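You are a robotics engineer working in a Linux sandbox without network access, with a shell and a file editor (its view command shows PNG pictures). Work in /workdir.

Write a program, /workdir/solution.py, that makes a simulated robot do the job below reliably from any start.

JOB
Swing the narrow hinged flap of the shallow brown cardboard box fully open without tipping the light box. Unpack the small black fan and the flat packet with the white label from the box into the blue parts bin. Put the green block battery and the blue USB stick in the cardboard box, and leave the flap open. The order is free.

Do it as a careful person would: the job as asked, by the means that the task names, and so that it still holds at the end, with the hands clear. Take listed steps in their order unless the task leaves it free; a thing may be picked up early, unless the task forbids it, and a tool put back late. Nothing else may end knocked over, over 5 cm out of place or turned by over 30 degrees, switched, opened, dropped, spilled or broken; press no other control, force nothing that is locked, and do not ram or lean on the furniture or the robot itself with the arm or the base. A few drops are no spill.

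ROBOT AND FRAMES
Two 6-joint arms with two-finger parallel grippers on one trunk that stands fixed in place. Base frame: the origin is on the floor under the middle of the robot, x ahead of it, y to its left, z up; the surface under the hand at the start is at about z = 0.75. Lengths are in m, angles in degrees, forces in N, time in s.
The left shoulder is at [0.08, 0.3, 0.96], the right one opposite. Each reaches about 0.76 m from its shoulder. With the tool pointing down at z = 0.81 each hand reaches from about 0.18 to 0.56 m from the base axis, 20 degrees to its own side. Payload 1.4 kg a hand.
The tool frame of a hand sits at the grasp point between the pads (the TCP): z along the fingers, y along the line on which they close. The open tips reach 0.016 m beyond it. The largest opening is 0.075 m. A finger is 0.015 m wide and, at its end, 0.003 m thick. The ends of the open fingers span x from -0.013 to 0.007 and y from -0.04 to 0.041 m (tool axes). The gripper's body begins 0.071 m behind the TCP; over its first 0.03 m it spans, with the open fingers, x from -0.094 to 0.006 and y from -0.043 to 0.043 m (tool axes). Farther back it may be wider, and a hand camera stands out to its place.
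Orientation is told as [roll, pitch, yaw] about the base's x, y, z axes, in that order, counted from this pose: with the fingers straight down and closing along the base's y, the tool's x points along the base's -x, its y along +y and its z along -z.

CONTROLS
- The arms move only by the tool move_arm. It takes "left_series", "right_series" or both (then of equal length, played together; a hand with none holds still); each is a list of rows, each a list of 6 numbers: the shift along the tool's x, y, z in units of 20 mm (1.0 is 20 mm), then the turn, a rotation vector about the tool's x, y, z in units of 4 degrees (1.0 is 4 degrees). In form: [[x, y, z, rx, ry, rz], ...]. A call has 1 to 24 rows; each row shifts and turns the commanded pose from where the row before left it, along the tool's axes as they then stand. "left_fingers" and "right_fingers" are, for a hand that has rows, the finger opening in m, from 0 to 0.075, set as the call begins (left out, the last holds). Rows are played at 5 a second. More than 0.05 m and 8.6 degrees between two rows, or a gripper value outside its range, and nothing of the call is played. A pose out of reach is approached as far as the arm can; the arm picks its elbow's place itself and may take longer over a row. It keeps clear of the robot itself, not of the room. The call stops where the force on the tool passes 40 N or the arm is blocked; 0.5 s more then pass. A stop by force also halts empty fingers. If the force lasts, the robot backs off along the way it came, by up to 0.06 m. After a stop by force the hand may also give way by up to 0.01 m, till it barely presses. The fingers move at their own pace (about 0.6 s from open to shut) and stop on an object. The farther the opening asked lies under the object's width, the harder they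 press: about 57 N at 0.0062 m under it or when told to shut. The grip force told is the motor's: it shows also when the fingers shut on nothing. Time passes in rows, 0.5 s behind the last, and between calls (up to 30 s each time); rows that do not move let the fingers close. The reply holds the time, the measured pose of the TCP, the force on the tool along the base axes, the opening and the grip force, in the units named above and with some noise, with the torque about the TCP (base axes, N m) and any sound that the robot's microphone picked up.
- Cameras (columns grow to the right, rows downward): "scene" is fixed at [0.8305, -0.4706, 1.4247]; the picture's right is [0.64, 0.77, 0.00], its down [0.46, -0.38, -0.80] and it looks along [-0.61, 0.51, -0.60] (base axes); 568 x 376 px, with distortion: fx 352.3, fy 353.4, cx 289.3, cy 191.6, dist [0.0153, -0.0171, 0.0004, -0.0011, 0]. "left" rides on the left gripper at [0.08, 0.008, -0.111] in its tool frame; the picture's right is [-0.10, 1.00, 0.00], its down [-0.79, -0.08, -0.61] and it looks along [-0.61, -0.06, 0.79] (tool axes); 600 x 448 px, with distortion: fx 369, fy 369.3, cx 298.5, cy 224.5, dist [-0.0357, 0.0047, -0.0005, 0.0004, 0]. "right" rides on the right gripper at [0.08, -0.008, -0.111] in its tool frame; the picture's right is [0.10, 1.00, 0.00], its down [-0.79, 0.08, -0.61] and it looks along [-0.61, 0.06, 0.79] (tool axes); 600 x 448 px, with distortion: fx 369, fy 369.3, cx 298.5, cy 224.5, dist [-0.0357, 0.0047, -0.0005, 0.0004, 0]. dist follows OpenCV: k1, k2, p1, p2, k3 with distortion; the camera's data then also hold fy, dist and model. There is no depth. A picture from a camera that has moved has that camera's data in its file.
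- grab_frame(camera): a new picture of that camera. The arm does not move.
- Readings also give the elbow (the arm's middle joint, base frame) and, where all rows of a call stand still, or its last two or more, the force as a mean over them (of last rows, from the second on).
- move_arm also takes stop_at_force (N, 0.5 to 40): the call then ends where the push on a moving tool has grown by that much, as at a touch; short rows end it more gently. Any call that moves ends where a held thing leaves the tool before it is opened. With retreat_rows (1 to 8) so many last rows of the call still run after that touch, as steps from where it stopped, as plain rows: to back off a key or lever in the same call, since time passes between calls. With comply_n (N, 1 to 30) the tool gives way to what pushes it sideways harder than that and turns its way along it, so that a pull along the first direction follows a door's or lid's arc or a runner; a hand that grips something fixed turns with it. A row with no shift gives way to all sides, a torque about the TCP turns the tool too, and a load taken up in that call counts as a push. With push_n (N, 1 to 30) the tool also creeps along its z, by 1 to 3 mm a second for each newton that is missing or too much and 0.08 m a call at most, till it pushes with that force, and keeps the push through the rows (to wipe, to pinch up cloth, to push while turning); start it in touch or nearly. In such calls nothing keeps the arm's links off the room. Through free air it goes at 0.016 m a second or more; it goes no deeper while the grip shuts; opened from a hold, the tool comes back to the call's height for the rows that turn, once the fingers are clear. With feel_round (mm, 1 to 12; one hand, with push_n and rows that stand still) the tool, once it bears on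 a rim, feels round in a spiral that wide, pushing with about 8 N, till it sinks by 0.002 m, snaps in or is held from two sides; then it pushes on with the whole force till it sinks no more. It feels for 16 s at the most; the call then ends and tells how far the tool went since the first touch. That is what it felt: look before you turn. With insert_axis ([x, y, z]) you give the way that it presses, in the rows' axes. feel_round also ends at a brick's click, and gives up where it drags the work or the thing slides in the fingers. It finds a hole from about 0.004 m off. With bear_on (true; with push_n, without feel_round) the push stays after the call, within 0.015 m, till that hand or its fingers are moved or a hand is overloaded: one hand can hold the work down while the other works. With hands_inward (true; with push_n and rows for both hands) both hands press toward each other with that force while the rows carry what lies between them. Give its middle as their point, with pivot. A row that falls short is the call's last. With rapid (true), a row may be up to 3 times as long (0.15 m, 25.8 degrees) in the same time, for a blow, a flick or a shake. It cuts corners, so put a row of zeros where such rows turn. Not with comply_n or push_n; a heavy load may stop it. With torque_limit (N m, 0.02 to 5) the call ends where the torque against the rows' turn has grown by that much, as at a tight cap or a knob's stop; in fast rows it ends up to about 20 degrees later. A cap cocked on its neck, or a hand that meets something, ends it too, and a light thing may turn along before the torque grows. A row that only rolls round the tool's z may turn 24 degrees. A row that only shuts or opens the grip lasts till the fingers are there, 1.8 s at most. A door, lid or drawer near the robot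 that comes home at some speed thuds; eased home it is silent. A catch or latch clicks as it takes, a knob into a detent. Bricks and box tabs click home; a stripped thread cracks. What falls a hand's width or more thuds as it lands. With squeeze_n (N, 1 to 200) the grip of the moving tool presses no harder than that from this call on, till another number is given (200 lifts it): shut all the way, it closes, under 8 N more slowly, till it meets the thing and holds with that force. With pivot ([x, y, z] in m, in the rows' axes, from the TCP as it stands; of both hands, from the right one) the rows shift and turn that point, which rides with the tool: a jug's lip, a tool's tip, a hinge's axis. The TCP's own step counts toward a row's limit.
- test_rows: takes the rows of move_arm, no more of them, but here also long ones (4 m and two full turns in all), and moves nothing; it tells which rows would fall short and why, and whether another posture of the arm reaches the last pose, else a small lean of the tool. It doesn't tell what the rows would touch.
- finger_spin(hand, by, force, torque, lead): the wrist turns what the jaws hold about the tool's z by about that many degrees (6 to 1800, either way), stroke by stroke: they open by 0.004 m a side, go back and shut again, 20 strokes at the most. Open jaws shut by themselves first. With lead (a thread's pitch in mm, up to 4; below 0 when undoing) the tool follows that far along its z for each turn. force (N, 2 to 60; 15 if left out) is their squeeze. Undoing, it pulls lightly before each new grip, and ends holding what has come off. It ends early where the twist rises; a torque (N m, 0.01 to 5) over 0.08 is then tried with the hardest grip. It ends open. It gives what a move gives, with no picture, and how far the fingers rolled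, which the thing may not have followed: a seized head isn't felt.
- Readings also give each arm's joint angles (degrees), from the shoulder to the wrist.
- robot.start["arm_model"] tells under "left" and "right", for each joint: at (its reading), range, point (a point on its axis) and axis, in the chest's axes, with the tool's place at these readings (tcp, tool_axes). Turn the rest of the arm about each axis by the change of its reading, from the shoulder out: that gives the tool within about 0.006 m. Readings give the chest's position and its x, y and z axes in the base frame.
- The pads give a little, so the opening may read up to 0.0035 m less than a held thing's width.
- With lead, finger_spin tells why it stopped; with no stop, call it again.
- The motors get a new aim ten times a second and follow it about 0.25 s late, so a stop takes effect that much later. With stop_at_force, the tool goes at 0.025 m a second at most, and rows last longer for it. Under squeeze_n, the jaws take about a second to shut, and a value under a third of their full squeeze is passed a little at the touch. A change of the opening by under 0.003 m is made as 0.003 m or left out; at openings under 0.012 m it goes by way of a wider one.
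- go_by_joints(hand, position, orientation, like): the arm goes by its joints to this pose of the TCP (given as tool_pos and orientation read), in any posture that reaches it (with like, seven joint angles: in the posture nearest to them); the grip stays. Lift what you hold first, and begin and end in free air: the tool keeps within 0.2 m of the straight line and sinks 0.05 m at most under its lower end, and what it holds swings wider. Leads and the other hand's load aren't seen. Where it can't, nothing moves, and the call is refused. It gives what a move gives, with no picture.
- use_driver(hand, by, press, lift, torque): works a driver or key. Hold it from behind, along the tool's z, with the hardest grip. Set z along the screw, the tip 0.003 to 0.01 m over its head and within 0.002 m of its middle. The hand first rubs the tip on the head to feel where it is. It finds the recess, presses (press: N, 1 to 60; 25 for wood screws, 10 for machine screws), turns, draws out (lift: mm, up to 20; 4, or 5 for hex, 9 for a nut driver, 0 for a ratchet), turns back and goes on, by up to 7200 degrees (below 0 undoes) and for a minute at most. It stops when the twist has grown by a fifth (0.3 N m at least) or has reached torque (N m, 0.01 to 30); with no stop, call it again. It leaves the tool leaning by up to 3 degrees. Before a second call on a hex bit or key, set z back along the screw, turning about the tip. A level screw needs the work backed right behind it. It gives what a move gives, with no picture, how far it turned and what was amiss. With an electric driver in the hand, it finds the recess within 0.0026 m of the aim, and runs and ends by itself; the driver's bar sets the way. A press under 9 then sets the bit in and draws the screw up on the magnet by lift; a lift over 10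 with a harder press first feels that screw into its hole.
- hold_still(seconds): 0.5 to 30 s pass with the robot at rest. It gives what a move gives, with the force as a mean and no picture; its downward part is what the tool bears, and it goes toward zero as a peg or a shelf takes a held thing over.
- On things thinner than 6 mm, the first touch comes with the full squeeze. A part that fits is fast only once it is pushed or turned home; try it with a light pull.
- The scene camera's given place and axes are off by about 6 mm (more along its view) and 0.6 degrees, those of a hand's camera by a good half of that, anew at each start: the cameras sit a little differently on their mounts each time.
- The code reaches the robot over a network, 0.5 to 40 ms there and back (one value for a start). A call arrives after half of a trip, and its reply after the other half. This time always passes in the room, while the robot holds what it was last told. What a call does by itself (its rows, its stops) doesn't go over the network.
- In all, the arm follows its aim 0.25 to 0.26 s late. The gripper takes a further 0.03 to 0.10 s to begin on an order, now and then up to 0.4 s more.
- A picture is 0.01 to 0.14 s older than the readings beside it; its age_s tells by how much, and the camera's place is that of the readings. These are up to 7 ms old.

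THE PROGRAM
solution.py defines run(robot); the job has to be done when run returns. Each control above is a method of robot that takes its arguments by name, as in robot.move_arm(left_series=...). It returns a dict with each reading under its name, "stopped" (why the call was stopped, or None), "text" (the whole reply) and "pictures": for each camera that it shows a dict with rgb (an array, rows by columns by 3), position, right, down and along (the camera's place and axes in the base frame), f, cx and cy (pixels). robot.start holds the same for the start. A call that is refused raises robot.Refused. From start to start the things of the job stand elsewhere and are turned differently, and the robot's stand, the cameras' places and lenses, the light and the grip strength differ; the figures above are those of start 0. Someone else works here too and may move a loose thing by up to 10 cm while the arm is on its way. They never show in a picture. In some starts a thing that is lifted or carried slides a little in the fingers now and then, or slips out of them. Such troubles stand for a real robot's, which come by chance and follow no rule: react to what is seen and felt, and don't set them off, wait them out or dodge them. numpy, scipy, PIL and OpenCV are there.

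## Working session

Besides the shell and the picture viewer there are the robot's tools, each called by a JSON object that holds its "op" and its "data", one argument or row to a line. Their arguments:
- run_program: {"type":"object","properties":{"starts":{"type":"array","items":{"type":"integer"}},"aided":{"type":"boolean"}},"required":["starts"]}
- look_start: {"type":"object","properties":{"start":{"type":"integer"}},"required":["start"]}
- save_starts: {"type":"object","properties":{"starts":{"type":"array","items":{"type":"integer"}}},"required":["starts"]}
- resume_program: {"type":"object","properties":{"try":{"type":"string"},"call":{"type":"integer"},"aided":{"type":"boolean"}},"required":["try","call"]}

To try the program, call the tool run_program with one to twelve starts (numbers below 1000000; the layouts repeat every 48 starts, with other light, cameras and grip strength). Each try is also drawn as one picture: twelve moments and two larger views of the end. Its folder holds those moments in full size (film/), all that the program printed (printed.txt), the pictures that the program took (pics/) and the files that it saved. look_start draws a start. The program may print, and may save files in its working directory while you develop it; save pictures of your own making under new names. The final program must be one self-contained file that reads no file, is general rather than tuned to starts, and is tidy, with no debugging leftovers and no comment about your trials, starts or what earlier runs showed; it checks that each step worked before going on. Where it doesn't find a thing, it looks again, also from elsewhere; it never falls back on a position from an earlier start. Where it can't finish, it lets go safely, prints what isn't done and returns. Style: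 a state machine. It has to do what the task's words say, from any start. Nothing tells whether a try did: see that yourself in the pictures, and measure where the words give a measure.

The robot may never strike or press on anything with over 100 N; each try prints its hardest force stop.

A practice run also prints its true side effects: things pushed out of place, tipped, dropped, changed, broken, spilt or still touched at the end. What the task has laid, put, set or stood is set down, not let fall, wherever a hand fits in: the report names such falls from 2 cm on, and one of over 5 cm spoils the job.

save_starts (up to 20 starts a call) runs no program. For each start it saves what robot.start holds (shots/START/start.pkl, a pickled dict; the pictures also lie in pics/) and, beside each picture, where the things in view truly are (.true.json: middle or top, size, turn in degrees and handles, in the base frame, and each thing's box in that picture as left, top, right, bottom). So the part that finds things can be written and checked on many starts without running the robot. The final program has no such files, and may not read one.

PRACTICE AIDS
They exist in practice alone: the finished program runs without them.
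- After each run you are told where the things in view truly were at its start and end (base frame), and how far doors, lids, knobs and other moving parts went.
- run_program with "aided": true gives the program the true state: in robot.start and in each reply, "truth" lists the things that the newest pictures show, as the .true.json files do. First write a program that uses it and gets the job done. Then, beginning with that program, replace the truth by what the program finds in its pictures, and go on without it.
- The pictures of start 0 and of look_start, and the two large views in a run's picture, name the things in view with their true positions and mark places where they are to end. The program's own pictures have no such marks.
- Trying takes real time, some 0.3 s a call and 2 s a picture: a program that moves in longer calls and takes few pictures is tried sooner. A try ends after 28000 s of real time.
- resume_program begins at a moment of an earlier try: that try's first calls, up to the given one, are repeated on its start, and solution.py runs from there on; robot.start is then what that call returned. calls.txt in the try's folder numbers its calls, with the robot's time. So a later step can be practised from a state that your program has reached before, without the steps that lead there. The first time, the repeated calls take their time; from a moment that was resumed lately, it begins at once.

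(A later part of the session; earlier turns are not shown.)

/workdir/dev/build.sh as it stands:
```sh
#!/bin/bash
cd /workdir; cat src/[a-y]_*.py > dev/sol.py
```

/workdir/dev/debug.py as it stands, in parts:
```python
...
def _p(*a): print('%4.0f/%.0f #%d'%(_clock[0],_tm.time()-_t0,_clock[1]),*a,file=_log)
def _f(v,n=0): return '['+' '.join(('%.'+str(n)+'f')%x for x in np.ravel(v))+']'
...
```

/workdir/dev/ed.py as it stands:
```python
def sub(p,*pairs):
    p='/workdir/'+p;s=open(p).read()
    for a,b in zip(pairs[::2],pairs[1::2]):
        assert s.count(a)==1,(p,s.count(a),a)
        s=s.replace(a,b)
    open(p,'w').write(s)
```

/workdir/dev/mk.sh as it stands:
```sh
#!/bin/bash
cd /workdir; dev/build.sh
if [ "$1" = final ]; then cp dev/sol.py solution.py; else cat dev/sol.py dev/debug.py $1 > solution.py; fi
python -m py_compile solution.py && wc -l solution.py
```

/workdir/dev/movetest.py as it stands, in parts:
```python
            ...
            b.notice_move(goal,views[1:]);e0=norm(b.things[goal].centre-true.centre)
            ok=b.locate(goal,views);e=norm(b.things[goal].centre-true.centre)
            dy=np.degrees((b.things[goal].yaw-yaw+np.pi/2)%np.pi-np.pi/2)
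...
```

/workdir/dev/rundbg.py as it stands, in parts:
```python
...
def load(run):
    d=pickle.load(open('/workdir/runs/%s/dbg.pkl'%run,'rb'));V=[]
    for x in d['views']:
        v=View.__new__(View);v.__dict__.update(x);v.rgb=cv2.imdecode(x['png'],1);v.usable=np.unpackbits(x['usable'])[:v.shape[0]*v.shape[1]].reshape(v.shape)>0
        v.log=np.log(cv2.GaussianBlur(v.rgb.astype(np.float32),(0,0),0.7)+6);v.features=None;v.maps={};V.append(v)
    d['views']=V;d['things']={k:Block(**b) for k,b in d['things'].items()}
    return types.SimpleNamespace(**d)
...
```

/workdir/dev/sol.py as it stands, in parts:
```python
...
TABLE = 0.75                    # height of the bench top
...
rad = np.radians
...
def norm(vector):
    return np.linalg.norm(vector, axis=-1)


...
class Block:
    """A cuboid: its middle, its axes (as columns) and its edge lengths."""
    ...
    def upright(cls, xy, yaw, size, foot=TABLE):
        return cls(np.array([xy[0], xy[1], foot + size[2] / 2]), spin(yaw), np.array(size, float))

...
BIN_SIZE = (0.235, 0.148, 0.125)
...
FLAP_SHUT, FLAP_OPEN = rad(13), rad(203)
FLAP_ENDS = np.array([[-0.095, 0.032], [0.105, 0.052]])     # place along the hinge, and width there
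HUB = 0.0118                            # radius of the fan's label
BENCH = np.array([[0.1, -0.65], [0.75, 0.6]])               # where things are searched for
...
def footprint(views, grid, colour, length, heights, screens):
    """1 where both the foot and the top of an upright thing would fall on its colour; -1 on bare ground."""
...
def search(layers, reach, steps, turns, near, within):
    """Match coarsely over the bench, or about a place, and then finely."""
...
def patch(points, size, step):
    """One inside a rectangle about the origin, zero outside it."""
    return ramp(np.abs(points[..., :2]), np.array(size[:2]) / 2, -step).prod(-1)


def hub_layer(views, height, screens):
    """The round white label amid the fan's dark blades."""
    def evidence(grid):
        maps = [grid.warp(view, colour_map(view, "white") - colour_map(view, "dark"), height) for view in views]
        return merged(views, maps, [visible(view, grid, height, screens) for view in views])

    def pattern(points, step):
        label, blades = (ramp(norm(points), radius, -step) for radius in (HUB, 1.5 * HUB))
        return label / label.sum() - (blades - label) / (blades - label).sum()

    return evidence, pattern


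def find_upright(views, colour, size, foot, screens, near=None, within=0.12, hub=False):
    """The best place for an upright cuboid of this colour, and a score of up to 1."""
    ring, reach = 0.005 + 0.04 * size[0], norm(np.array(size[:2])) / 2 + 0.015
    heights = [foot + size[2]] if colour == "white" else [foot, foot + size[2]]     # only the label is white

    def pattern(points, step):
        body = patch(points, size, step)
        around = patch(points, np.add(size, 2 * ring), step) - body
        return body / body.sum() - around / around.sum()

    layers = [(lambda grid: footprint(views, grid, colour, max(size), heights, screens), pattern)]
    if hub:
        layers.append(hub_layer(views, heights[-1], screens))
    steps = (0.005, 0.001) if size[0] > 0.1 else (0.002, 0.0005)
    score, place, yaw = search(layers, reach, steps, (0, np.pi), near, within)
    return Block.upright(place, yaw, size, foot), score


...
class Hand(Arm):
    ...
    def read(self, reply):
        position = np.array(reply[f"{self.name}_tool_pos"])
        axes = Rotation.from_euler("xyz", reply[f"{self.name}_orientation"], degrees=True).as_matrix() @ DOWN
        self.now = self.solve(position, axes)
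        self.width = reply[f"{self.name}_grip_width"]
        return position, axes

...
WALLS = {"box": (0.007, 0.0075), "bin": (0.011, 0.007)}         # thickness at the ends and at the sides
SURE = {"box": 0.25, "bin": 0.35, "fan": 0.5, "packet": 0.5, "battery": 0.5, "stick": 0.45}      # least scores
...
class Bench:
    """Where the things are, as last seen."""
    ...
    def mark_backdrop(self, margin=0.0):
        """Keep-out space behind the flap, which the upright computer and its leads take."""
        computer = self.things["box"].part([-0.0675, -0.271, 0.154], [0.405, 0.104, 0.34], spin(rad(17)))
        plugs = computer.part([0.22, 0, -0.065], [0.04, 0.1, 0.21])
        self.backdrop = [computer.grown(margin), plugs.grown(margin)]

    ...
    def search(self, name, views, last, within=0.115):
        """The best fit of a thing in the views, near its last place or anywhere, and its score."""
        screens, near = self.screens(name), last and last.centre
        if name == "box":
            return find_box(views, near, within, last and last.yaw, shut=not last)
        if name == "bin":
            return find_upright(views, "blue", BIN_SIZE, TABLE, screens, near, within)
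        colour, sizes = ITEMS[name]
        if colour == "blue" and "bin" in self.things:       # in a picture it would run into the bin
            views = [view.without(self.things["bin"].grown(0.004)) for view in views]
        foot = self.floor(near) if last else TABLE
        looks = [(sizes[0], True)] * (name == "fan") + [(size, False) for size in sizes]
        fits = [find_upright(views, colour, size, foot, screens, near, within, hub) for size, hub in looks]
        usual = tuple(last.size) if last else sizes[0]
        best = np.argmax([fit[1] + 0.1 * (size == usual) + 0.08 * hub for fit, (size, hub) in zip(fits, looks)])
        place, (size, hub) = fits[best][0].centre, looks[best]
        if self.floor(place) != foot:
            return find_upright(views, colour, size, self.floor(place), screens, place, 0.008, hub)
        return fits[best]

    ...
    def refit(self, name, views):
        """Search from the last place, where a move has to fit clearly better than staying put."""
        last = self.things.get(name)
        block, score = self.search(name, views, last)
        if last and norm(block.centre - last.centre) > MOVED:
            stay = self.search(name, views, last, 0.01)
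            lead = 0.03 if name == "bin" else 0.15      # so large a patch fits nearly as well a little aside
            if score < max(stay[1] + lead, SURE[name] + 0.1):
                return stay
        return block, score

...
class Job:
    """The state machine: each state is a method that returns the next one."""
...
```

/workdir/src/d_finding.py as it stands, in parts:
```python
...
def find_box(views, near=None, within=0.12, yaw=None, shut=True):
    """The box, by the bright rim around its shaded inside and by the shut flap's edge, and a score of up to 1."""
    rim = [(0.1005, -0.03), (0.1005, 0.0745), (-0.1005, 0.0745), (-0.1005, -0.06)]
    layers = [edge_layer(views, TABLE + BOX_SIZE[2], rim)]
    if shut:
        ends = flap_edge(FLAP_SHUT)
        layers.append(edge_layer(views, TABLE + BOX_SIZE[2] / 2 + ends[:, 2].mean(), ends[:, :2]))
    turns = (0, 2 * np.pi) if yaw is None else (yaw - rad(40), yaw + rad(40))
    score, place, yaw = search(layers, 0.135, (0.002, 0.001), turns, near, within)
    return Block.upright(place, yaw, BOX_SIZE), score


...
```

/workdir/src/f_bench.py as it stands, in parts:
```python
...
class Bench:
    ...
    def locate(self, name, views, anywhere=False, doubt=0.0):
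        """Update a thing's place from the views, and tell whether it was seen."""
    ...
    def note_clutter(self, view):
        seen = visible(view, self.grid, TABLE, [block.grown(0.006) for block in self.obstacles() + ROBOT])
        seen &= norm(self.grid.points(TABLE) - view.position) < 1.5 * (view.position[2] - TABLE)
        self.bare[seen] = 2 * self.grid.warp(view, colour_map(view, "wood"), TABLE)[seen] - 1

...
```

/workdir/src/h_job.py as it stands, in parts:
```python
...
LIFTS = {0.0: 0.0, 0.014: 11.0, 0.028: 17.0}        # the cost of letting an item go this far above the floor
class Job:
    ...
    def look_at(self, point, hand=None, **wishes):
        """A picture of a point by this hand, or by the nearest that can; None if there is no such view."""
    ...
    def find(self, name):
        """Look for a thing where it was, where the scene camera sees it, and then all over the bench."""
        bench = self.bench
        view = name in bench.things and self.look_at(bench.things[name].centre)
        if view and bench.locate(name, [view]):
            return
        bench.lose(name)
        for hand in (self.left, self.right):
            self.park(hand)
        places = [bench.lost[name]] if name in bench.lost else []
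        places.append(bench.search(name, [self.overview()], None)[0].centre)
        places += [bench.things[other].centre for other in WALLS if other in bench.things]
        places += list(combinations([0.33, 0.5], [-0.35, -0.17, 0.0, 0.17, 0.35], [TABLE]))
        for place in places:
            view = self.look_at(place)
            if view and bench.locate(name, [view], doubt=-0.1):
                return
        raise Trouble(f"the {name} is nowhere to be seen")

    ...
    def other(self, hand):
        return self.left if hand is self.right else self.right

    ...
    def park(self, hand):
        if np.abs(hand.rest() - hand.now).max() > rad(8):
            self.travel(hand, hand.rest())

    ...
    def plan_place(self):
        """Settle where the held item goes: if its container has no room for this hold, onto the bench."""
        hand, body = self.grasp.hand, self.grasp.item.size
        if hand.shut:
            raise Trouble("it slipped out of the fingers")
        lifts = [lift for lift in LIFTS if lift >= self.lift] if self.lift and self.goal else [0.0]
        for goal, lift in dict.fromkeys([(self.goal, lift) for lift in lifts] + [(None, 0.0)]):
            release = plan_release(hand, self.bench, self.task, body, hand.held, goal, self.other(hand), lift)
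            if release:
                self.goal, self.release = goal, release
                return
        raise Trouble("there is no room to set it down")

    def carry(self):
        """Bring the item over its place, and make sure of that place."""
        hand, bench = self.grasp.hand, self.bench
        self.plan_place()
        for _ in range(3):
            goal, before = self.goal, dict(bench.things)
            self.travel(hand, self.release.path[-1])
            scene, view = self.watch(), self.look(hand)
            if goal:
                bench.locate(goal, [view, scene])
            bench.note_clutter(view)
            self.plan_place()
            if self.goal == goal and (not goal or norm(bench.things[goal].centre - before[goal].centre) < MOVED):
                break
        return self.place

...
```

```bash
cd /workdir && export OMP_NUM_THREADS=1 && cp -r src src_bak_2015 && python - <<'E'
import sys;sys.path.insert(0,'dev')
from ed import sub
sub('src/d_finding.py',
'''    steps = (0.005, 0.001) if size[0] > 0.1 else (0.002, 0.0005)
    score, place, yaw = search(layers, reach, steps, (0, np.pi), near, within)
    return Block.upright(place, yaw, size, foot), score
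''','''    score, place, yaw = search(layers, reach, (0.002, 0.0005), (0, np.pi), near, within)
    return Block.upright(place, yaw, size, foot), score


def find_bin(views, screens, near=None, within=0.12, yaw=None):
    """The bin and a score of up to 1. Much of it is often hidden, so bare bench in its place counts heavily."""
    def evidence(grid):
        return footprint(views, grid, "blue", BIN_SIZE[0], [TABLE, TABLE + BIN_SIZE[2]], screens)

    def inside(points, step):
        body = patch(points, np.subtract(BIN_SIZE, 0.02), step)
        return WEIGHT * body / body.sum()

    layers = [(evidence, lambda points, step: outline(points, BIN_SIZE, step)),
              (lambda grid: np.minimum(evidence(grid), 0), inside)]
    turns = (0, np.pi) if yaw is None else (yaw - rad(TURN), yaw + rad(TURN))
    score, place, yaw = search(layers, 0.155, (0.005, 0.001), turns, near, within)
    return Block.upright(place, yaw, BIN_SIZE), score * (2 + WEIGHT) / 2
''',
'''    ring, reach = 0.005 + 0.04 * size[0], norm(np.array(size[:2])) / 2 + 0.015
    heights = [foot + size[2]] if colour == "white" else [foot, foot + size[2]]     # only the label is white

    def pattern(points, step):
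        body = patch(points, size, step)
        around = patch(points, np.add(size, 2 * ring), step) - body
        return body / body.sum() - around / around.sum()

    layers = [(lambda grid: footprint(views, grid, colour, max(size), heights, screens), pattern)]
''','''    reach = norm(np.array(size[:2])) / 2 + 0.015
    heights = [foot + size[2]] if colour == "white" else [foot, foot + size[2]]     # only the label is white
    layers = [(lambda grid: footprint(views, grid, colour, max(size), heights, screens),
               lambda points, step: outline(points, size, step))]
''',
'''def hub_layer(''','''def outline(points, size, step):
    """A pattern that counts a rectangle about the origin against a band around it."""
    body = patch(points, size, step)
    around = patch(points, np.add(size, 0.01 + 0.08 * size[0]), step) - body
    return body / body.sum() - around / around.sum()


def hub_layer(''',
'''HUB = 0.0118 ''','''import os; WEIGHT = float(os.environ.get("W", 2)); TURN = float(os.environ.get("T", 40)); BINMOVE = float(os.environ.get("M", 0.2)); LEAD = float(os.environ.get("L", 0.03))
HUB = 0.0118 ''')
sub('src/f_bench.py',
'''find_upright(views, "blue", BIN_SIZE, TABLE, screens, near, within)''','''find_bin(views, screens, near, within, last and last.yaw)''',
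'''            lead = 0.03 if name == "bin" else 0.15      # so large a patch fits nearly as well a little aside
            if score < max(stay[1] + lead, SURE[name] + 0.1):''','''            lead = LEAD if name == "bin" else 0.15      # so large a patch fits nearly as well a little aside
            if score < max(stay[1] + lead, BINMOVE if name == "bin" else SURE[name] + 0.1):''')
E
dev/build.sh
cat > dev/binfit.py <<'E'
# error and score of the bin's fit in carry pictures, for true and for faked earlier places
import sys,glob,re,os,pickle;sys.path.insert(0,'/workdir/dev')
from rundbg import *
import sol
part=int(sys.argv[1]);rng=np.random.default_rng(part);goal='bin'
cases=[]
for f in sorted(glob.glob('/workdir/runs/03*_start*/log.txt')+glob.glob('/workdir/runs/02[2-8]_start*/log.txt')):
    run=f.split('/')[-2]
    if not os.path.exists(f[:-7]+'dbg.pkl'): continue
    L=open(f).read().splitlines();state=None;c=[]
    for l in L:
        m=re.search(r'#\d+ ([A-Z_]+) ',l)
        if m: state=m.group(1)
        m=re.search(r'see %s \[(\d+), (\d+)\] (-?[\d.]+) '%goal,l)
        if m and state=='CARRY': c.append([int(m.group(1)),int(m.group(2))])
    if c: cases.append((run,c))
out=[]
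for run,c in cases[part::2]:
    d=load(run)
    if goal not in d.things: continue
    true=d.things[goal]
    for idx in c[-2:]:
        views=[d.views[k] for k in idx]
        b=Bench();b.things={k:v for k,v in d.things.items() if k in WALLS};b.mark_backdrop();b.flap=FLAP_OPEN
        shifts=[rng.uniform(0.03,0.1)*np.array([np.cos(a),np.sin(a)]) for a in rng.uniform(0,2*np.pi,2)]
        for W in (0,1,2,4):
            sol.WEIGHT=W
            for vs,tag in ((views,'both'),(views[1:],'scene')):
                for k,s in enumerate([np.zeros(2)]+shifts):
                    last=Block.upright(true.centre[:2]+s,true.yaw,BIN_SIZE)
                    f,sc=b.search('bin',vs,last);st,ss=b.search('bin',vs,last,0.01)
                    out.append(dict(run=run,idx=idx,W=W,tag=tag,k=k,shift=norm(s),err=norm(f.centre-true.centre),score=sc,stay=ss,stayerr=norm(st.centre-true.centre),moved=norm(f.centre-last.centre),dyaw=np.degrees((f.yaw-true.yaw+np.pi/2)%np.pi-np.pi/2)))
    pickle.dump(out,open('/tmp/binfit%d.pkl'%part,'wb'))
E
(timeout 570 python dev/binfit.py 0 &  timeout 570 python dev/binfit.py 1; wait); ls -la /tmp/binfit*
```

```text
-rw-r--r-- 1 agent agent 45265 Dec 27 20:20 /tmp/binfit0.pkl
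-rw-r--r-- 1 agent agent 45265 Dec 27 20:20 /tmp/binfit1.pkl
```

```bash
cd /workdir && cat > dev/binfit2.py <<'E'
import pickle,numpy as np
o=sum((pickle.load(open('/tmp/binfit%d.pkl'%k,'rb')) for k in (0,1)),[])
for tag in('both','scene'):
  for W in sorted({r['W'] for r in o}):
    s=[r for r in o if r['W']==W and r['tag']==tag]
    still=[r for r in s if r['k']==0];mv=[r for r in s if r['k']]
    f=lambda x,k,q:np.percentile([r[k] for r in x],q).round(3)
    print(tag,W,len(still),'still err',f(still,'err',[50,90,100]),'score',f(still,'score',[0,10,50]),'lead max %.2f'%max(r['score']-r['stay'] for r in still),
      '| moved err',f(mv,'err',[50,90,100]),'stay',f(mv,'stay',[50,90,100]),'lead',np.percentile([r['score']-r['stay'] for r in mv],[0,10,50]).round(2))
E
python dev/binfit2.py
```

```text
both 0 24 still err [0.001 0.003 0.058] score [0.261 0.343 0.407] lead max 0.00 | moved err [0.002 0.005 0.058] stay [0.174 0.255 0.323] lead [0.   0.12 0.23]
both 1 24 still err [0.001 0.002 0.003] score [0.214 0.331 0.393] lead max 0.00 | moved err [0.003 0.005 0.051] stay [0.064 0.178 0.268] lead [0.   0.17 0.27]
both 2 24 still err [0.    0.002 0.004] score [0.155 0.302 0.377] lead max 0.00 | moved err [0.003 0.009 0.062] stay [-0.045  0.133  0.214] lead [0.   0.17 0.35]
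both 4 24 still err [0.    0.002 0.061] score [0.038 0.203 0.347] lead max 0.02 | moved err [0.003 0.037 0.062] stay [-0.248  0.094  0.174] lead [0.05 0.17 0.51]
scene 0 24 still err [0.003 0.004 0.053] score [0.156 0.233 0.28 ] lead max 0.01 | moved err [0.004 0.006 0.053] stay [0.119 0.223 0.362] lead [0.02 0.05 0.13]
scene 1 24 still err [0.001 0.004 0.004] score [0.142 0.222 0.277] lead max 0.00 | moved err [0.004 0.006 0.125] stay [0.067 0.153 0.246] lead [0.   0.06 0.21]
scene 2 24 still err [0.    0.003 0.004] score [0.141 0.211 0.269] lead max 0.00 | moved err [0.004 0.009 0.126] stay [-0.001  0.13   0.176] lead [-0.    0.04  0.25]
scene 4 24 still err [0.    0.002 0.003] score [0.141 0.186 0.266] lead max 0.00 | moved err [0.004 0.028 0.126] stay [-0.165  0.114  0.159] lead [0.   0.04 0.37]
```

```bash
cd /workdir && python - <<'E'
import pickle,numpy as np
o=sum((pickle.load(open('/tmp/binfit%d.pkl'%k,'rb')) for k in (0,1)),[])
print(sorted({r['run'] for r in o}))
for r in o:
    if r['W']==1 and (r['err']>0.015 or (r['k'] and r['score']-r['stay']<0.04)): print({k:(round(float(v),3) if isinstance(v,(float,np.floating)) else v) for k,v in r.items()})
E
```

```text
['022_start33', '022_start35', '022_start36', '022_start37', '022_start38', '022_start39', '022_start40', '022_start46', '023_start38', '023_start41', '023_start42', '023_start44']
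{'run': '022_start33', 'idx': [46, 45], 'W': 1, 'tag': 'scene', 'k': 1, 'shift': 0.072, 'err': 0.005, 'score': 0.142, 'stay': 0.119, 'stayerr': 0.072, 'moved': 0.069, 'dyaw': -1.187}
{'run': '022_start33', 'idx': [46, 45], 'W': 1, 'tag': 'scene', 'k': 2, 'shift': 0.081, 'err': 0.005, 'score': 0.142, 'stay': 0.11, 'stayerr': 0.081, 'moved': 0.081, 'dyaw': -1.187}
{'run': '022_start40', 'idx': [46, 45], 'W': 1, 'tag': 'scene', 'k': 1, 'shift': 0.078, 'err': 0.125, 'score': 0.107, 'stay': 0.075, 'stayerr': 0.072, 'moved': 0.103, 'dyaw': 17.665}
{'run': '022_start40', 'idx': [46, 45], 'W': 1, 'tag': 'scene', 'k': 2, 'shift': 0.057, 'err': 0.057, 'score': 0.137, 'stay': 0.137, 'stayerr': 0.057, 'moved': 0.0, 'dyaw': -46.654}
{'run': '022_start35', 'idx': [50, 49], 'W': 1, 'tag': 'both', 'k': 2, 'shift': 0.059, 'err': 0.016, 'score': 0.363, 'stay': -0.009, 'stayerr': 0.053, 'moved': 0.07, 'dyaw': 3.249}
{'run': '022_start37', 'idx': [48, 47], 'W': 1, 'tag': 'scene', 'k': 2, 'shift': 0.062, 'err': 0.003, 'score': 0.169, 'stay': 0.13, 'stayerr': 0.065, 'moved': 0.064, 'dyaw': -0.078}
{'run': '022_start46', 'idx': [33, 32], 'W': 1, 'tag': 'both', 'k': 2, 'shift': 0.049, 'err': 0.051, 'score': 0.181, 'stay': 0.181, 'stayerr': 0.051, 'moved': 0.008, 'dyaw': -0.078}
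```

```bash
cd /workdir && export OMP_NUM_THREADS=1 && python - <<'E'
import sys;sys.path.insert(0,'dev')
from ed import sub
sub('src/d_finding.py',
'''import os; WEIGHT = float(os.environ.get("W", 2)); TURN = float(os.environ.get("T", 40)); BINMOVE = float(os.environ.get("M", 0.2)); LEAD = float(os.environ.get("L", 0.03))
''','',
'''WEIGHT * body / body.sum()''','''body / body.sum()''',
'''rad(TURN), yaw + rad(TURN))''','''rad(40), yaw + rad(40))''',
'''score * (2 + WEIGHT) / 2
''','''1.5 * score     # the second layer only ever takes away
''',
'''bare bench in its place counts heavily''','''bare bench in its place counts double''')
sub('src/f_bench.py',
'''            lead = LEAD if name == "bin" else 0.15      # so large a patch fits nearly as well a little aside
            if score < max(stay[1] + lead, BINMOVE if name == "bin" else SURE[name] + 0.1):
''','''            needed = stay[1] + 0.03 if name == "bin" else max(stay[1] + 0.15, SURE[name] + 0.1)
            if score < needed:          # so large a patch as the bin fits nearly as well a little aside
''')
sub('src/h_job.py',
'''        bench = self.bench
        view = name in bench.things and self.look_at(bench.things[name].centre)
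''','''        bench, distance = self.bench, 0.38 if name == "bin" else 0.3
        view = name in bench.things and self.look_at(bench.things[name].centre, distance=distance)
''',
'''            view = self.look_at(place)
''','''            view = self.look_at(place, distance=distance)
''',
'''        lifts = [lift for lift in LIFTS if lift >= self.lift] if self.lift and self.goal else [0.0]
        for goal, lift in dict.fromkeys([(self.goal, lift) for lift in lifts] + [(None, 0.0)]):
''','''        lifts = [lift for lift in LIFTS if lift >= self.lift] if self.lift else [0.0]
        for goal, lift in [(self.goal, lift) for lift in lifts if self.goal in self.bench.things] + [(None, 0.0)]:
''',
'''            if goal:
                bench.locate(goal, [view, scene])
            bench.note_clutter(view)
''','''            sure = not goal or bench.locate(goal, [view, scene], doubt=0.05)
            bench.note_clutter(view)
            if not sure:
                self.find(goal)
                self.park(self.other(hand))
''')
E
dev/build.sh; sed -i 's/ok=b.locate(goal,views)/ok=b.locate(goal,views,doubt=0.05)/' dev/movetest.py
(timeout 560 python dev/movetest.py bin 0 2 > /tmp/m0.txt 2>&1 & timeout 560 python dev/movetest.py bin 1 2 > /tmp/m1.txt 2>&1; wait); tail -30 /tmp/m0.txt /tmp/m1.txt
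```

```text
tail: option used in invalid context -- 3
```

```bash
cat /tmp/m0.txt; echo; cat /tmp/m1.txt
```

```text
still 43 sure&right 38 sure&wrong 0 unsure&right 5 unsure&wrong 0 | scene alone wrong 0
moved 129 sure&right 94 sure&wrong 0 unsure&right 0 unsure&wrong 35 | scene alone wrong 96

still 41 sure&right 37 sure&wrong 0 unsure&right 4 unsure&wrong 0 | scene alone wrong 0
moved 123 sure&right 94 sure&wrong 0 unsure&right 0 unsure&wrong 29 | scene alone wrong 95
```

```bash
cd /workdir && cat > dev/x_binshift.py <<'E'
_carry_x=Job.carry;_done_x=set();_rx=np.random.default_rng(int(_tm.time()))
def _carry_shift(s):
    if s.goal and s.task not in _done_x:
        _done_x.add(s.task);a=_rx.uniform(0,2*np.pi);b=s.bench.things[s.goal];d=_rx.uniform(0.05,0.09)*np.array([np.cos(a),np.sin(a),0])
        if s.goal=='bin':
            s.bench.things[s.goal]=replace(b,centre=b.centre+d);_p('FAKE',s.goal,_f(d*1000))
    return _carry_x(s)
Job.carry=_carry_shift
E
dev/mk.sh dev/x_binshift.py
```

```text
2045 solution.py
```

{"op": "run_program", "data": {
  "starts": [217,218,219,220,221,222]
}}

```text
start 217: the program ran to its end; ended at 739 s after 250 calls; force stops 0; side effects: none; picture: runs/034_start217/film.png
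truly, at the start (base frame, m): mailer flap middle [0.63, -0.233, 0.784], turned to 190.0 degrees (shut 190.0, open 0.0); spare case fan middle [0.606, -0.217, 0.766], turned -88.0 degrees; blue parts bin middle [0.498, 0.262, 0.812], turned 25.0 degrees; screw packet middle [0.615, -0.155, 0.76], turned 0.0 degrees; block battery middle [0.432, -0.032, 0.774], turned -49.0 degrees; open mailer box top [0.615, -0.175, 0.754], turned -90.0 degrees; usb stick middle [0.502, -0.013, 0.754], turned -42.0 degrees; open desktop computer middle [0.557, -0.448, 0.919], turned -161.0 degrees; usb plug middle [0.644, -0.333, 0.754], turned -155.0 degrees; open mailer box middle [0.615, -0.175, 0.765], turned -88.0 degrees; ctrl key middle [0.469, -0.571, 0.767], slid to -0.0 (shut 0.0, open 0.003); shift key middle [0.487, -0.583, 0.768], slid to -0.0 (shut 0.0, open 0.003); caps key middle [0.506, -0.58, 0.769], slid to -0.0 (shut 0.0, open 0.003); fn key middle [0.467, -0.595, 0.767], slid to -0.0 (shut 0.0, open 0.003); tab key middle [0.525, -0.579, 0.77], slid to -0.0 (shut 0.0, open 0.003); usb lead middle [0.73, -0.188, 0.768]
truly, at the end (base frame, m): mailer flap middle [0.636, -0.279, 0.771], turned to 1.5 degrees (shut 190.0, open 0.0); spare case fan middle [0.512, 0.187, 0.766], turned -162.0 degrees; blue parts bin middle [0.511, 0.205, 0.812], turned 25.0 degrees; screw packet middle [0.488, 0.269, 0.76], turned 26.0 degrees; block battery middle [0.58, -0.173, 0.778], turned 38.0 degrees; open mailer box top [0.61, -0.183, 0.754], turned -85.0 degrees; usb stick middle [0.625, -0.178, 0.758], turned 96.0 degrees; open desktop computer middle [0.557, -0.448, 0.919], turned -161.0 degrees; open mailer box middle [0.61, -0.183, 0.765], turned -83.0 degrees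; ctrl key middle [0.469, -0.571, 0.767], slid to -0.0 (shut 0.0, open 0.003); shift key middle [0.487, -0.583, 0.768], slid to -0.0 (shut 0.0, open 0.003); fn key middle [0.467, -0.595, 0.767], slid to -0.0 (shut 0.0, open 0.003); caps key middle [0.506, -0.58, 0.769], slid to -0.0 (shut 0.0, open 0.003); tab key middle [0.525, -0.579, 0.77], slid to -0.0 (shut 0.0, open 0.003); keyboard and mouse receiver middle [0.731, -0.411, 1.039], turned -161.0 degrees
truly, parts that move: mailer flap turns from 190 (shut) to 0 (open) degrees: 190 at the start, -0 to 190 on the way, 1.5 at the end; ctrl key slides from 0 (shut) to 3 (open) mm: -0 at the start, -0 to -0 on the way, -0 at the end; shift key slides from 0 (shut) to 3 (open) mm: -0 at the start, -0 to -0 on the way, -0 at the end; caps key slides from 0 (shut) to 3 (open) mm: -0 at the start, -0 to -0 on the way, -0 at the end; fn key slides from 0 (shut) to 3 (open) mm: -0 at the start, -0 to -0 on the way, -0 at the end; tab key slides from 0 (shut) to 3 (open) mm: -0 at the start, -0 to -0 on the way, -0 at the end; dock erase button slides from 0 (shut) to 2 (open) mm: -0 at the start, -0 to -0 on the way, -0 at the end; dock test button slides from 0 (shut) to 2 (open) mm: -0 at the start, -0 to -0 on the way, -0 at the end
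stick: it met something on the way down
done

start 218: the program ran to its end; ended at 884 s after 311 calls; force stops 0; side effects: none; picture: runs/034_start218/film.png
truly, at the start (base frame, m): mailer flap middle [0.48, -0.183, 0.784], turned to 190.0 degrees (shut 190.0, open 0.0); spare case fan middle [0.456, -0.167, 0.766], turned -88.0 degrees; blue parts bin middle [0.361, 0.231, 0.812], turned 159.0 degrees; screw packet middle [0.465, -0.105, 0.76], turned 0.0 degrees; block battery middle [0.374, 0.035, 0.774], turned -89.0 degrees; open mailer box top [0.465, -0.125, 0.754], turned -90.0 degrees; usb stick middle [0.338, 0.019, 0.754], turned -81.0 degrees; disc tray middle [0.254, -0.411, 0.844], slid to 0.0 (shut 0.0, open 0.09); open desktop computer middle [0.407, -0.398, 0.919], turned -161.0 degrees; cross screwdriver middle [0.535, 0.295, 0.765], turned -86.0 degrees; usb plug middle [0.494, -0.283, 0.754], turned -155.0 degrees; open mailer box middle [0.465, -0.125, 0.765], turned -88.0 degrees; hard drive middle [0.592, 0.455, 0.76], turned -89.0 degrees; dock test button middle [0.659, 0.32, 0.777], slid to -0.0 (shut 0.0, open 0.002); dock erase button middle [0.659, 0.275, 0.777], slid to -0.0 (shut 0.0, open 0.002); dock clone button middle [0.659, 0.365, 0.777], slid to -0.0 (shut 0.0, open 0.002)
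truly, at the end (base frame, m): mailer flap middle [0.48, -0.223, 0.77], turned to 0.6 degrees (shut 190.0, open 0.0); spare case fan middle [0.383, 0.29, 0.766], turned 67.0 degrees; blue parts bin middle [0.36, 0.232, 0.812], turned 159.0 degrees; screw packet middle [0.332, 0.169, 0.76], turned 68.0 degrees; block battery middle [0.512, -0.125, 0.778], turned 2.0 degrees; open mailer box top [0.463, -0.125, 0.754], turned -90.0 degrees; usb stick middle [0.42, -0.136, 0.758], turned 91.0 degrees; open desktop computer middle [0.407, -0.398, 0.919], turned -161.0 degrees; disc tray middle [0.254, -0.411, 0.844], slid to 0.0 (shut 0.0, open 0.09); open mailer box middle [0.463, -0.125, 0.765], turned -88.0 degrees; keyboard and mouse receiver middle [0.581, -0.361, 1.039], turned -161.0 degrees; usb lead middle [0.574, -0.187, 0.762]; cross screwdriver middle [0.535, 0.295, 0.765], turned -86.0 degrees; grey network lead middle [0.618, -0.196, 0.755]; hard drive middle [0.592, 0.455, 0.76], turned -89.0 degrees; grey network lead middle [0.641, -0.208, 0.756]
truly, parts that move: mailer flap turns from 190 (shut) to 0 (open) degrees: 190 at the start, -0 to 190 on the way, 0.6 at the end; disc tray slides from 0 (shut) to 90 (open) mm: 0 at the start, 0 to 0 on the way, 0 at the end; dock test button slides from 0 (shut) to 2 (open) mm: -0 at the start, -0 to -0 on the way, -0 at the end; dock erase button slides from 0 (shut) to 2 (open) mm: -0 at the start, -0 to -0 on the way, -0 at the end; dock clone button slides from 0 (shut) to 2 (open) mm: -0 at the start, -0 to -0 on the way, -0 at the end
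fan: the left hand was stopped: stopped in row 11 (left hand): the held thing left the tool; the commanded pose is now the measured one
fan: the bin is nowhere to be seen
battery: the right hand was stopped: stopped in row 6 (right hand): the held thing left the tool; the commanded pose is now the measured one
done

start 219: the program ran to its end; ended at 566 s after 207 calls; force stops 0; side effects: none; picture: runs/034_start219/film.png
truly, at the start (base frame, m): mailer flap middle [0.53, -0.183, 0.784], turned to 190.0 degrees (shut 190.0, open 0.0); spare case fan middle [0.506, -0.167, 0.766], turned -88.0 degrees; blue parts bin middle [0.4, 0.159, 0.812], turned -91.0 degrees; screw packet middle [0.515, -0.105, 0.76], turned 0.0 degrees; block battery middle [0.311, 0.016, 0.774], turned 76.0 degrees; open mailer box top [0.515, -0.125, 0.754], turned -90.0 degrees; usb stick middle [0.507, 0.014, 0.754], turned -141.0 degrees; hard drive middle [0.32, -0.408, 1.009], turned -161.0 degrees; open desktop computer middle [0.457, -0.398, 0.919], turned -161.0 degrees; memory module middle [0.418, -0.432, 1.001], turned -161.0 degrees; cross screwdriver middle [0.585, 0.295, 0.765], turned -86.0 degrees; usb plug middle [0.544, -0.283, 0.754], turned -155.0 degrees; open mailer box middle [0.515, -0.125, 0.765], turned -88.0 degrees; hard drive middle [0.642, 0.455, 0.76], turned -89.0 degrees; memory module middle [0.59, 0.081, 0.752], turned 2.0 degrees; dock erase button middle [0.709, 0.275, 0.777], slid to -0.0 (shut 0.0, open 0.002)
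truly, at the end (base frame, m): mailer flap middle [0.539, -0.224, 0.771], turned to 1.8 degrees (shut 190.0, open 0.0); spare case fan middle [0.342, 0.16, 0.766], turned -179.0 degrees; blue parts bin middle [0.4, 0.16, 0.812], turned -91.0 degrees; screw packet middle [0.4, 0.161, 0.76], turned 90.0 degrees; block battery middle [0.462, -0.129, 0.778], turned -119.0 degrees; open mailer box top [0.523, -0.126, 0.754], turned -91.0 degrees; usb stick middle [0.537, -0.103, 0.758], turned 118.0 degrees; hard drive middle [0.32, -0.408, 1.009], turned -161.0 degrees; disc tray middle [0.304, -0.411, 0.844], slid to 0.0 (shut 0.0, open 0.09); memory module middle [0.418, -0.432, 1.001], turned -161.0 degrees; open desktop computer middle [0.457, -0.398, 0.919], turned -161.0 degrees; usb plug middle [0.515, -0.31, 0.758], turned -178.0 degrees; open mailer box middle [0.523, -0.126, 0.765], turned -89.0 degrees; keyboard and mouse receiver middle [0.631, -0.361, 1.039], turned -161.0 degrees; cross screwdriver middle [0.585, 0.295, 0.765], turned -86.0 degrees; usb lead middle [0.63, -0.187, 0.762]
truly, parts that move: mailer flap turns from 190 (shut) to 0 (open) degrees: 190 at the start, -0 to 190 on the way, 1.8 at the end; dock erase button slides from 0 (shut) to 2 (open) mm: -0 at the start, -0 to -0 on the way, -0 at the end; disc tray slides from 0 (shut) to 90 (open) mm: 0 at the start, 0 to 0 on the way, 0 at the end
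done

start 220: the program ran to its end; ended at 581 s after 210 calls; force stops 0; side effects: none; picture: runs/034_start220/film.png
truly, at the start (base frame, m): mailer flap middle [0.53, -0.183, 0.784], turned to 190.0 degrees (shut 190.0, open 0.0); spare case fan middle [0.506, -0.167, 0.766], turned -88.0 degrees; blue parts bin middle [0.398, 0.3, 0.812], turned 7.0 degrees; screw packet middle [0.515, -0.105, 0.76], turned 0.0 degrees; block battery middle [0.333, 0.088, 0.774], turned 95.0 degrees; open mailer box top [0.515, -0.125, 0.754], turned -90.0 degrees; usb stick middle [0.427, 0.015, 0.754], turned 38.0 degrees; hard drive middle [0.32, -0.408, 1.009], turned -161.0 degrees; open desktop computer middle [0.457, -0.398, 0.919], turned -161.0 degrees; cross screwdriver middle [0.585, 0.295, 0.765], turned -86.0 degrees; ctrl key middle [0.369, -0.521, 0.767], slid to -0.0 (shut 0.0, open 0.003); shift key middle [0.387, -0.533, 0.768], slid to -0.0 (shut 0.0, open 0.003); usb plug middle [0.544, -0.283, 0.754], turned -155.0 degrees; caps key middle [0.406, -0.53, 0.769], slid to -0.0 (shut 0.0, open 0.003); fn key middle [0.367, -0.545, 0.767], slid to -0.0 (shut 0.0, open 0.003); tab key middle [0.425, -0.529, 0.77], slid to -0.0 (shut 0.0, open 0.003)
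truly, at the end (base frame, m): mailer flap middle [0.536, -0.227, 0.771], turned to 1.9 degrees (shut 190.0, open 0.0); spare case fan middle [0.363, 0.298, 0.766], turned -174.0 degrees; blue parts bin middle [0.398, 0.3, 0.812], turned 7.0 degrees; screw packet middle [0.421, 0.228, 0.76], turned 7.0 degrees; block battery middle [0.506, -0.131, 0.778], turned -179.0 degrees; open mailer box top [0.52, -0.129, 0.754], turned -91.0 degrees; usb stick middle [0.566, -0.138, 0.758], turned 60.0 degrees; hard drive middle [0.32, -0.408, 1.009], turned -161.0 degrees; open desktop computer middle [0.457, -0.398, 0.919], turned -161.0 degrees; usb plug middle [0.512, -0.311, 0.757], turned 179.0 degrees; open mailer box middle [0.52, -0.129, 0.765], turned -89.0 degrees; ctrl key middle [0.369, -0.521, 0.767], slid to -0.0 (shut 0.0, open 0.003); shift key middle [0.387, -0.533, 0.768], slid to -0.0 (shut 0.0, open 0.003); caps key middle [0.406, -0.53, 0.769], slid to -0.0 (shut 0.0, open 0.003); fn key middle [0.367, -0.545, 0.767], slid to -0.0 (shut 0.0, open 0.003); tab key middle [0.425, -0.529, 0.77], slid to -0.0 (shut 0.0, open 0.003)
truly, parts that move: mailer flap turns from 190 (shut) to 0 (open) degrees: 190 at the start, -0 to 190 on the way, 1.9 at the end; ctrl key slides from 0 (shut) to 3 (open) mm: -0 at the start, -0 to -0 on the way, -0 at the end; shift key slides from 0 (shut) to 3 (open) mm: -0 at the start, -0 to -0 on the way, -0 at the end; caps key slides from 0 (shut) to 3 (open) mm: -0 at the start, -0 to -0 on the way, -0 at the end; fn key slides from 0 (shut) to 3 (open) mm: -0 at the start, -0 to -0 on the way, -0 at the end; tab key slides from 0 (shut) to 3 (open) mm: -0 at the start, -0 to -0 on the way, -0 at the end; dock erase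 button slides from 0 (shut) to 2 (open) mm: -0 at the start, -0 to -0 on the way, -0 at the end; dock test button slides from 0 (shut) to 2 (open) mm: -0 at the start, -0 to -0 on the way, -0 at the end
fan: the left hand was stopped: stopped in row 6 (left hand): the held thing left the tool; the commanded pose is now the measured one
fan: it slipped out of the fingers
done

start 221: the program ran to its end; ended at 486 s after 189 calls; force stops 0; side effects: none; picture: runs/034_start221/film.png
truly, at the start (base frame, m): mailer flap middle [0.246, -0.504, 0.784], turned to 190.0 degrees (shut 190.0, open 0.0); spare case fan middle [0.24, -0.476, 0.766], turned -133.0 degrees; blue parts bin middle [0.518, -0.042, 0.812], turned -119.0 degrees; screw packet middle [0.29, -0.438, 0.76], turned -45.0 degrees; block battery middle [0.297, -0.191, 0.774], turned -153.0 degrees; open mailer box top [0.276, -0.453, 0.754], turned -135.0 degrees; usb stick middle [0.415, -0.289, 0.754], turned 133.0 degrees; usb plug middle [0.185, -0.585, 0.754], turned 160.0 degrees; open desktop computer middle [0.041, -0.605, 0.919], turned 154.0 degrees; open mailer box middle [0.276, -0.453, 0.765], turned -133.0 degrees; usb lead middle [0.348, -0.543, 0.768]; memory module middle [-0.01, -0.602, 1.001], turned 154.0 degrees; grey network lead middle [0.333, -0.611, 0.755]; grey network lead middle [0.342, -0.635, 0.756]; grey network lead middle [0.336, -0.669, 0.757]; hard drive middle [-0.062, -0.515, 1.009], turned 154.0 degrees
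truly, at the end (base frame, m): mailer flap middle [0.214, -0.549, 0.77], turned to 1.4 degrees (shut 190.0, open 0.0); spare case fan middle [0.463, -0.011, 0.766], turned 150.0 degrees; blue parts bin middle [0.517, -0.042, 0.812], turned -119.0 degrees; screw packet middle [0.526, -0.083, 0.76], turned -29.0 degrees; block battery middle [0.309, -0.498, 0.778], turned 143.0 degrees; open mailer box top [0.263, -0.462, 0.754], turned -129.0 degrees; usb stick middle [0.222, -0.434, 0.758], turned 143.0 degrees; open mailer box middle [0.263, -0.462, 0.765], turned -127.0 degrees; usb lead middle [0.31, -0.58, 0.762]; grey network lead middle [0.333, -0.611, 0.755]; usb plug middle [0.145, -0.58, 0.757], turned 128.0 degrees; open desktop computer middle [0.041, -0.605, 0.919], turned 154.0 degrees; grey network lead middle [0.342, -0.635, 0.756]; far usb plug middle [0.475, -0.503, 0.754], turned 31.0 degrees; memory module middle [0.474, -0.361, 0.752], turned -43.0 degrees; grey network lead middle [0.336, -0.669, 0.757]
truly, parts that move: mailer flap turns from 190 (shut) to 0 (open) degrees: 190 at the start, -0 to 190 on the way, 1.4 at the end; dock erase button slides from 0 (shut) to 2 (open) mm: -0 at the start, -0 to -0 on the way, -0 at the end; dock test button slides from 0 (shut) to 2 (open) mm: -0 at the start, -0 to -0 on the way, -0 at the end; dock clone button slides from 0 (shut) to 2 (open) mm: -0 at the start, -0 to -0 on the way, -0 at the end
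done

start 222: the program ran to its end; ended at 692 s after 254 calls; force stops 0; side effects: none; picture: runs/034_start222/film.png
truly, at the start (base frame, m): mailer flap middle [0.63, -0.233, 0.784], turned to 190.0 degrees (shut 190.0, open 0.0); spare case fan middle [0.606, -0.217, 0.766], turned -88.0 degrees; blue parts bin middle [0.497, 0.282, 0.812], turned -140.0 degrees; screw packet middle [0.615, -0.155, 0.76], turned 0.0 degrees; block battery middle [0.532, 0.032, 0.774], turned -143.0 degrees; open mailer box top [0.615, -0.175, 0.754], turned -90.0 degrees; usb stick middle [0.547, 0.097, 0.754], turned 50.0 degrees; open desktop computer middle [0.557, -0.448, 0.919], turned -161.0 degrees; usb plug middle [0.644, -0.333, 0.754], turned -155.0 degrees; open mailer box middle [0.615, -0.175, 0.765], turned -88.0 degrees; ctrl key middle [0.469, -0.571, 0.767], slid to -0.0 (shut 0.0, open 0.003); cross screwdriver middle [0.685, 0.245, 0.765], turned -86.0 degrees; usb lead middle [0.73, -0.188, 0.768]; hard drive middle [0.742, 0.405, 0.76], turned -89.0 degrees; keyboard and mouse receiver middle [0.731, -0.411, 1.039], turned -161.0 degrees; grey network lead middle [0.768, -0.246, 0.755]
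truly, at the end (base frame, m): mailer flap middle [0.635, -0.273, 0.771], turned to 1.4 degrees (shut 190.0, open 0.0); spare case fan middle [0.456, 0.33, 0.766], turned -50.0 degrees; blue parts bin middle [0.497, 0.282, 0.812], turned -140.0 degrees; screw packet middle [0.484, 0.25, 0.76], turned -138.0 degrees; block battery middle [0.573, -0.178, 0.778], turned 1.0 degrees; open mailer box top [0.617, -0.175, 0.754], turned -89.0 degrees; usb stick middle [0.647, -0.189, 0.758], turned 31.0 degrees; open desktop computer middle [0.557, -0.448, 0.919], turned -161.0 degrees; open mailer box middle [0.617, -0.175, 0.765], turned -87.0 degrees; ctrl key middle [0.469, -0.571, 0.767], slid to -0.0 (shut 0.0, open 0.003)
truly, parts that move: mailer flap turns from 190 (shut) to 0 (open) degrees: 190 at the start, -0 to 190 on the way, 1.4 at the end; ctrl key slides from 0 (shut) to 3 (open) mm: -0 at the start, -0 to -0 on the way, -0 at the end; dock test button slides from 0 (shut) to 2 (open) mm: -0 at the start, -0 to -0 on the way, -0 at the end; dock erase button slides from 0 (shut) to 2 (open) mm: -0 at the start, -0 to -0 on the way, -0 at the end; dock clone button slides from 0 (shut) to 2 (open) mm: -0 at the start, -0 to -0 on the way, -0 at the end
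done
```

```bash
cd /workdir && grep -n -E "FAKE|FIND|TROUBLE|bin \[|CARRY|PLACE|RECOVER" runs/034_start218/log.txt | cut -c1-150 | sed -n 1,75p; for s in 217 219 220 221 222; do echo == $s; grep -E "FAKE|FIND|TROUBLE" runs/034_start$s/log.txt | cut -c1-100; done
```

```text
4:   2/8 #2   see bin [0] 0.68 [367 227 812] yaw 68 [235 148 125]  
9:  16/41 #5   see bin [1] 0.82 [367 227 812] yaw 69 [235 148 125]  moved [0 0]
49:  91/213 #41   see bin [2, 3, 4] 0.77 [354 228 812] yaw 67 [235 148 125]  moved [-13 1]
97: 173/356 #63   see bin [23] 0.67 [351 229 812] yaw 69 [235 148 125]  moved [-3 1]
112: 193/393 #70 FAKE bin [-66 -57 0]
113: 193/393 #70 CARRY fan
117: 203/422 #72   see bin [26] 0.36 [353 227 812] yaw 67 [235 148 125]  moved [65 56]
118: 203/423 #72   stay bin [26] -0.04 [292 180 812] yaw 112 [235 148 125]  moved [4 9]
123: 203/437 #73   see bin [27, 26] 0.50 [350 229 812] yaw 70 [235 148 125]  moved [-3 2]
128: 219/478 #75   see bin [28] 0.11 [386 120 812] yaw 43 [235 148 125]  moved [36 -109]
129: 219/480 #75   stay bin [28] 0.07 [350 229 812] yaw 46 [235 148 125]  moved [0 0]
136: 219/494 #76 PLACE fan
154: 249/548 #87   see bin [31] 0.11 [408 130 812] yaw 31 [235 148 125]  moved [58 -99]
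155: 249/549 #87   stay bin [31] 0.04 [350 229 812] yaw 38 [235 148 125]  moved [0 0]
171: 270/591 #94 TROUBLE the left hand was stopped: stopped in row 11 (left hand): the held thing left the tool; the commanded pose is now the measure
172: 270/591 #94 RECOVER fan
175: 277/600 #97 FIND fan fan
190: 298/648 #104   see bin [36] 0.15 [429 155 812] yaw 112 [235 148 125]  moved [79 -74]
191: 298/649 #104   stay bin [36] 0.06 [353 229 812] yaw 23 [235 148 125]  moved [3 0]
207: 320/688 #112 CARRY fan
212: 329/717 #114   see bin [39] 0.30 [352 228 812] yaw 66 [235 148 125]  moved [2 -1]
217: 329/727 #115   see bin [40, 39] 0.19 [354 231 812] yaw 68 [235 148 125]  moved [4 2]
218: 329/727 #115 FIND fan bin
221: 336/735 #117   see bin [41] 0.24 [354 227 812] yaw 66 [235 148 125]  moved [4 -2]
224: 341/747 #119   see bin [42] 0.83 [350 229 812] yaw 68 [235 148 125]  
227: 345/758 #121   see bin [43] 0.27 [363 243 812] yaw 64 [235 148 125]  
230: 348/766 #123   see bin [44] 0.27 [362 235 812] yaw 63 [235 148 125]  
234: 358/787 #126   see bin [45] 0.18 [491 168 812] yaw 73 [235 148 125]  
237: 361/797 #128   see bin [46] 0.16 [288 -460 812] yaw 19 [235 148 125]  
240: 365/806 #130   see bin [47] 0.21 [396 94 812] yaw 67 [235 148 125]  
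244: 374/826 #133   see bin [48] 0.19 [341 105 812] yaw 103 [235 148 125]  
247: 378/836 #135   see bin [49] 0.23 [344 208 812] yaw 68 [235 148 125]  
250: 381/846 #137   see bin [50] 0.30 [394 345 812] yaw 72 [235 148 125]  
254: 388/860 #140   see bin [51] 0.20 [729 -102 812] yaw 52 [235 148 125]  
257: 394/874 #142   see bin [52] 0.21 [260 -80 812] yaw 169 [235 148 125]  
262: 407/901 #146   see bin [53] 0.18 [438 -31 812] yaw 140 [235 148 125]  
265: 410/909 #148   see bin [54] 0.33 [356 227 812] yaw 68 [235 148 125]  
268: 414/920 #150   see bin [55] 0.22 [433 296 812] yaw 8 [235 148 125]  
269: 414/920 #150 TROUBLE the bin is nowhere to be seen
270: 414/920 #150 TROUBLE the bin is nowhere to be seen
271: 414/920 #150 RECOVER fan
272: 416/925 #151 CARRY fan
282: 421/943 #154 PLACE fan
291: 435/962 #160 FIND fan bin
294: 441/972 #162   see bin [59] 0.83 [350 229 812] yaw 68 [235 148 125]  
298: 449/985 #165   see bin [60] 0.56 [355 227 812] yaw 68 [235 148 125]  
306: 459/1001 #168   see bin [61] 0.11 [428 156 812] yaw 91 [235 148 125]  moved [73 -71]
307: 459/1002 #168   stay bin [61] 0.06 [363 229 812] yaw 25 [235 148 125]  moved [8 2]
321: 480/1037 #175 CARRY fan
326: 489/1063 #177   see bin [64] 0.46 [355 227 812] yaw 64 [235 148 125]  moved [0 0]
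331: 489/1070 #178   see bin [65, 64] 0.60 [352 227 812] yaw 66 [235 148 125]  moved [-3 0]
333: 489/1070 #178 PLACE fan
343: 510/1093 #187   see bin [66, 67] 0.78 [352 227 812] yaw 66 [235 148 125]  moved [0 0]
356: 531/1122 #192   see bin [68] 0.36 [352 227 812] yaw 70 [235 148 125]  moved [0 0]
372: 552/1157 #199 FAKE bin [42 47 0]
373: 552/1157 #199 CARRY packet
378: 554/1164 #201   see bin [71] 0.10 [386 269 812] yaw 110 [235 148 125]  moved [-8 -5]
386: 554/1176 #202 PLACE packet
405: 587/1214 #214   see bin [74] 0.09 [427 164 812] yaw 91 [235 148 125]  moved [33 -110]
406: 587/1215 #214   stay bin [74] 0.12 [394 274 812] yaw 111 [235 148 125]  moved [0 0]
422: 611/1251 #222 CARRY packet
426: 614/1258 #224   see bin [77] 0.20 [354 231 812] yaw 67 [235 148 125]  moved [-40 -43]
427: 614/1259 #224   stay bin [77] 0.09 [384 274 812] yaw 63 [235 148 125]  moved [-10 0]
433: 614/1272 #225   see bin [78, 77] 0.36 [351 224 812] yaw 67 [235 148 125]  moved [-43 -50]
434: 614/1273 #225   stay bin [78, 77] 0.05 [385 270 812] yaw 59 [235 148 125]  moved [-9 -4]
438: 624/1283 #227   see bin [79] 0.31 [351 224 812] yaw 66 [235 148 125]  moved [0 0]
444: 624/1296 #228   see bin [80, 79] 0.31 [351 224 812] yaw 67 [235 148 125]  moved [0 0]
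446: 624/1296 #228 PLACE packet
455: 644/1325 #236   see bin [81, 82] 0.48 [352 224 812] yaw 67 [235 148 125]  moved [1 0]
465: 677/1389 #240   see bin [83] 0.15 [338 126 812] yaw 108 [235 148 125]  moved [-13 -98]
466: 677/1389 #240   stay bin [83] 0.07 [351 224 812] yaw 66 [235 148 125]  moved [0 0]
482: 701/1442 #244   see bin [85] 0.15 [352 192 812] yaw 76 [235 148 125]  moved [1 -32]
483: 701/1443 #244   stay bin [85] 0.15 [351 224 812] yaw 67 [235 148 125]  moved [0 0]
501: 724/1481 #251 TROUBLE the right hand was stopped: stopped in row 6 (right hand): the held thing left the tool; the commanded pose is now the meas
502: 724/1481 #251 RECOVER battery
== 217
 278/581 #99 FAKE bin [-66 -57 0]
 313/674 #114 FIND fan fan
 480/1013 #160 FAKE bin [42 47 0]
 520/1102 #175 FIND packet packet
 671/1382 #226 TROUBLE it met something on the way down
== 219
 194/374 #71 FAKE bin [-43 77 0]
 379/780 #138 FAKE bin [-10 -79 0]
== 220
 252/515 #91 TROUBLE the left hand was stopped: stopped in row 6 (left hand): the held thing left th
 256/521 #93 FAKE bin [-43 -35 0]
 256/521 #93 TROUBLE it slipped out of the fingers
 260/528 #96 FIND fan fan
 313/651 #112 FAKE bin [72 54 0]
 348/736 #127 FIND packet packet
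 551/1135 #201 FIND fan fan
== 221
 215/429 #82 FAKE bin [77 14 0]
 320/674 #123 FAKE bin [-62 -16 0]
 358/759 #138 FIND packet packet
== 222
 248/505 #93 FAKE bin [-66 -57 0]
 387/805 #141 FIND packet packet
 433/892 #159 FAKE bin [42 47 0]
 472/988 #174 FIND packet packet
```

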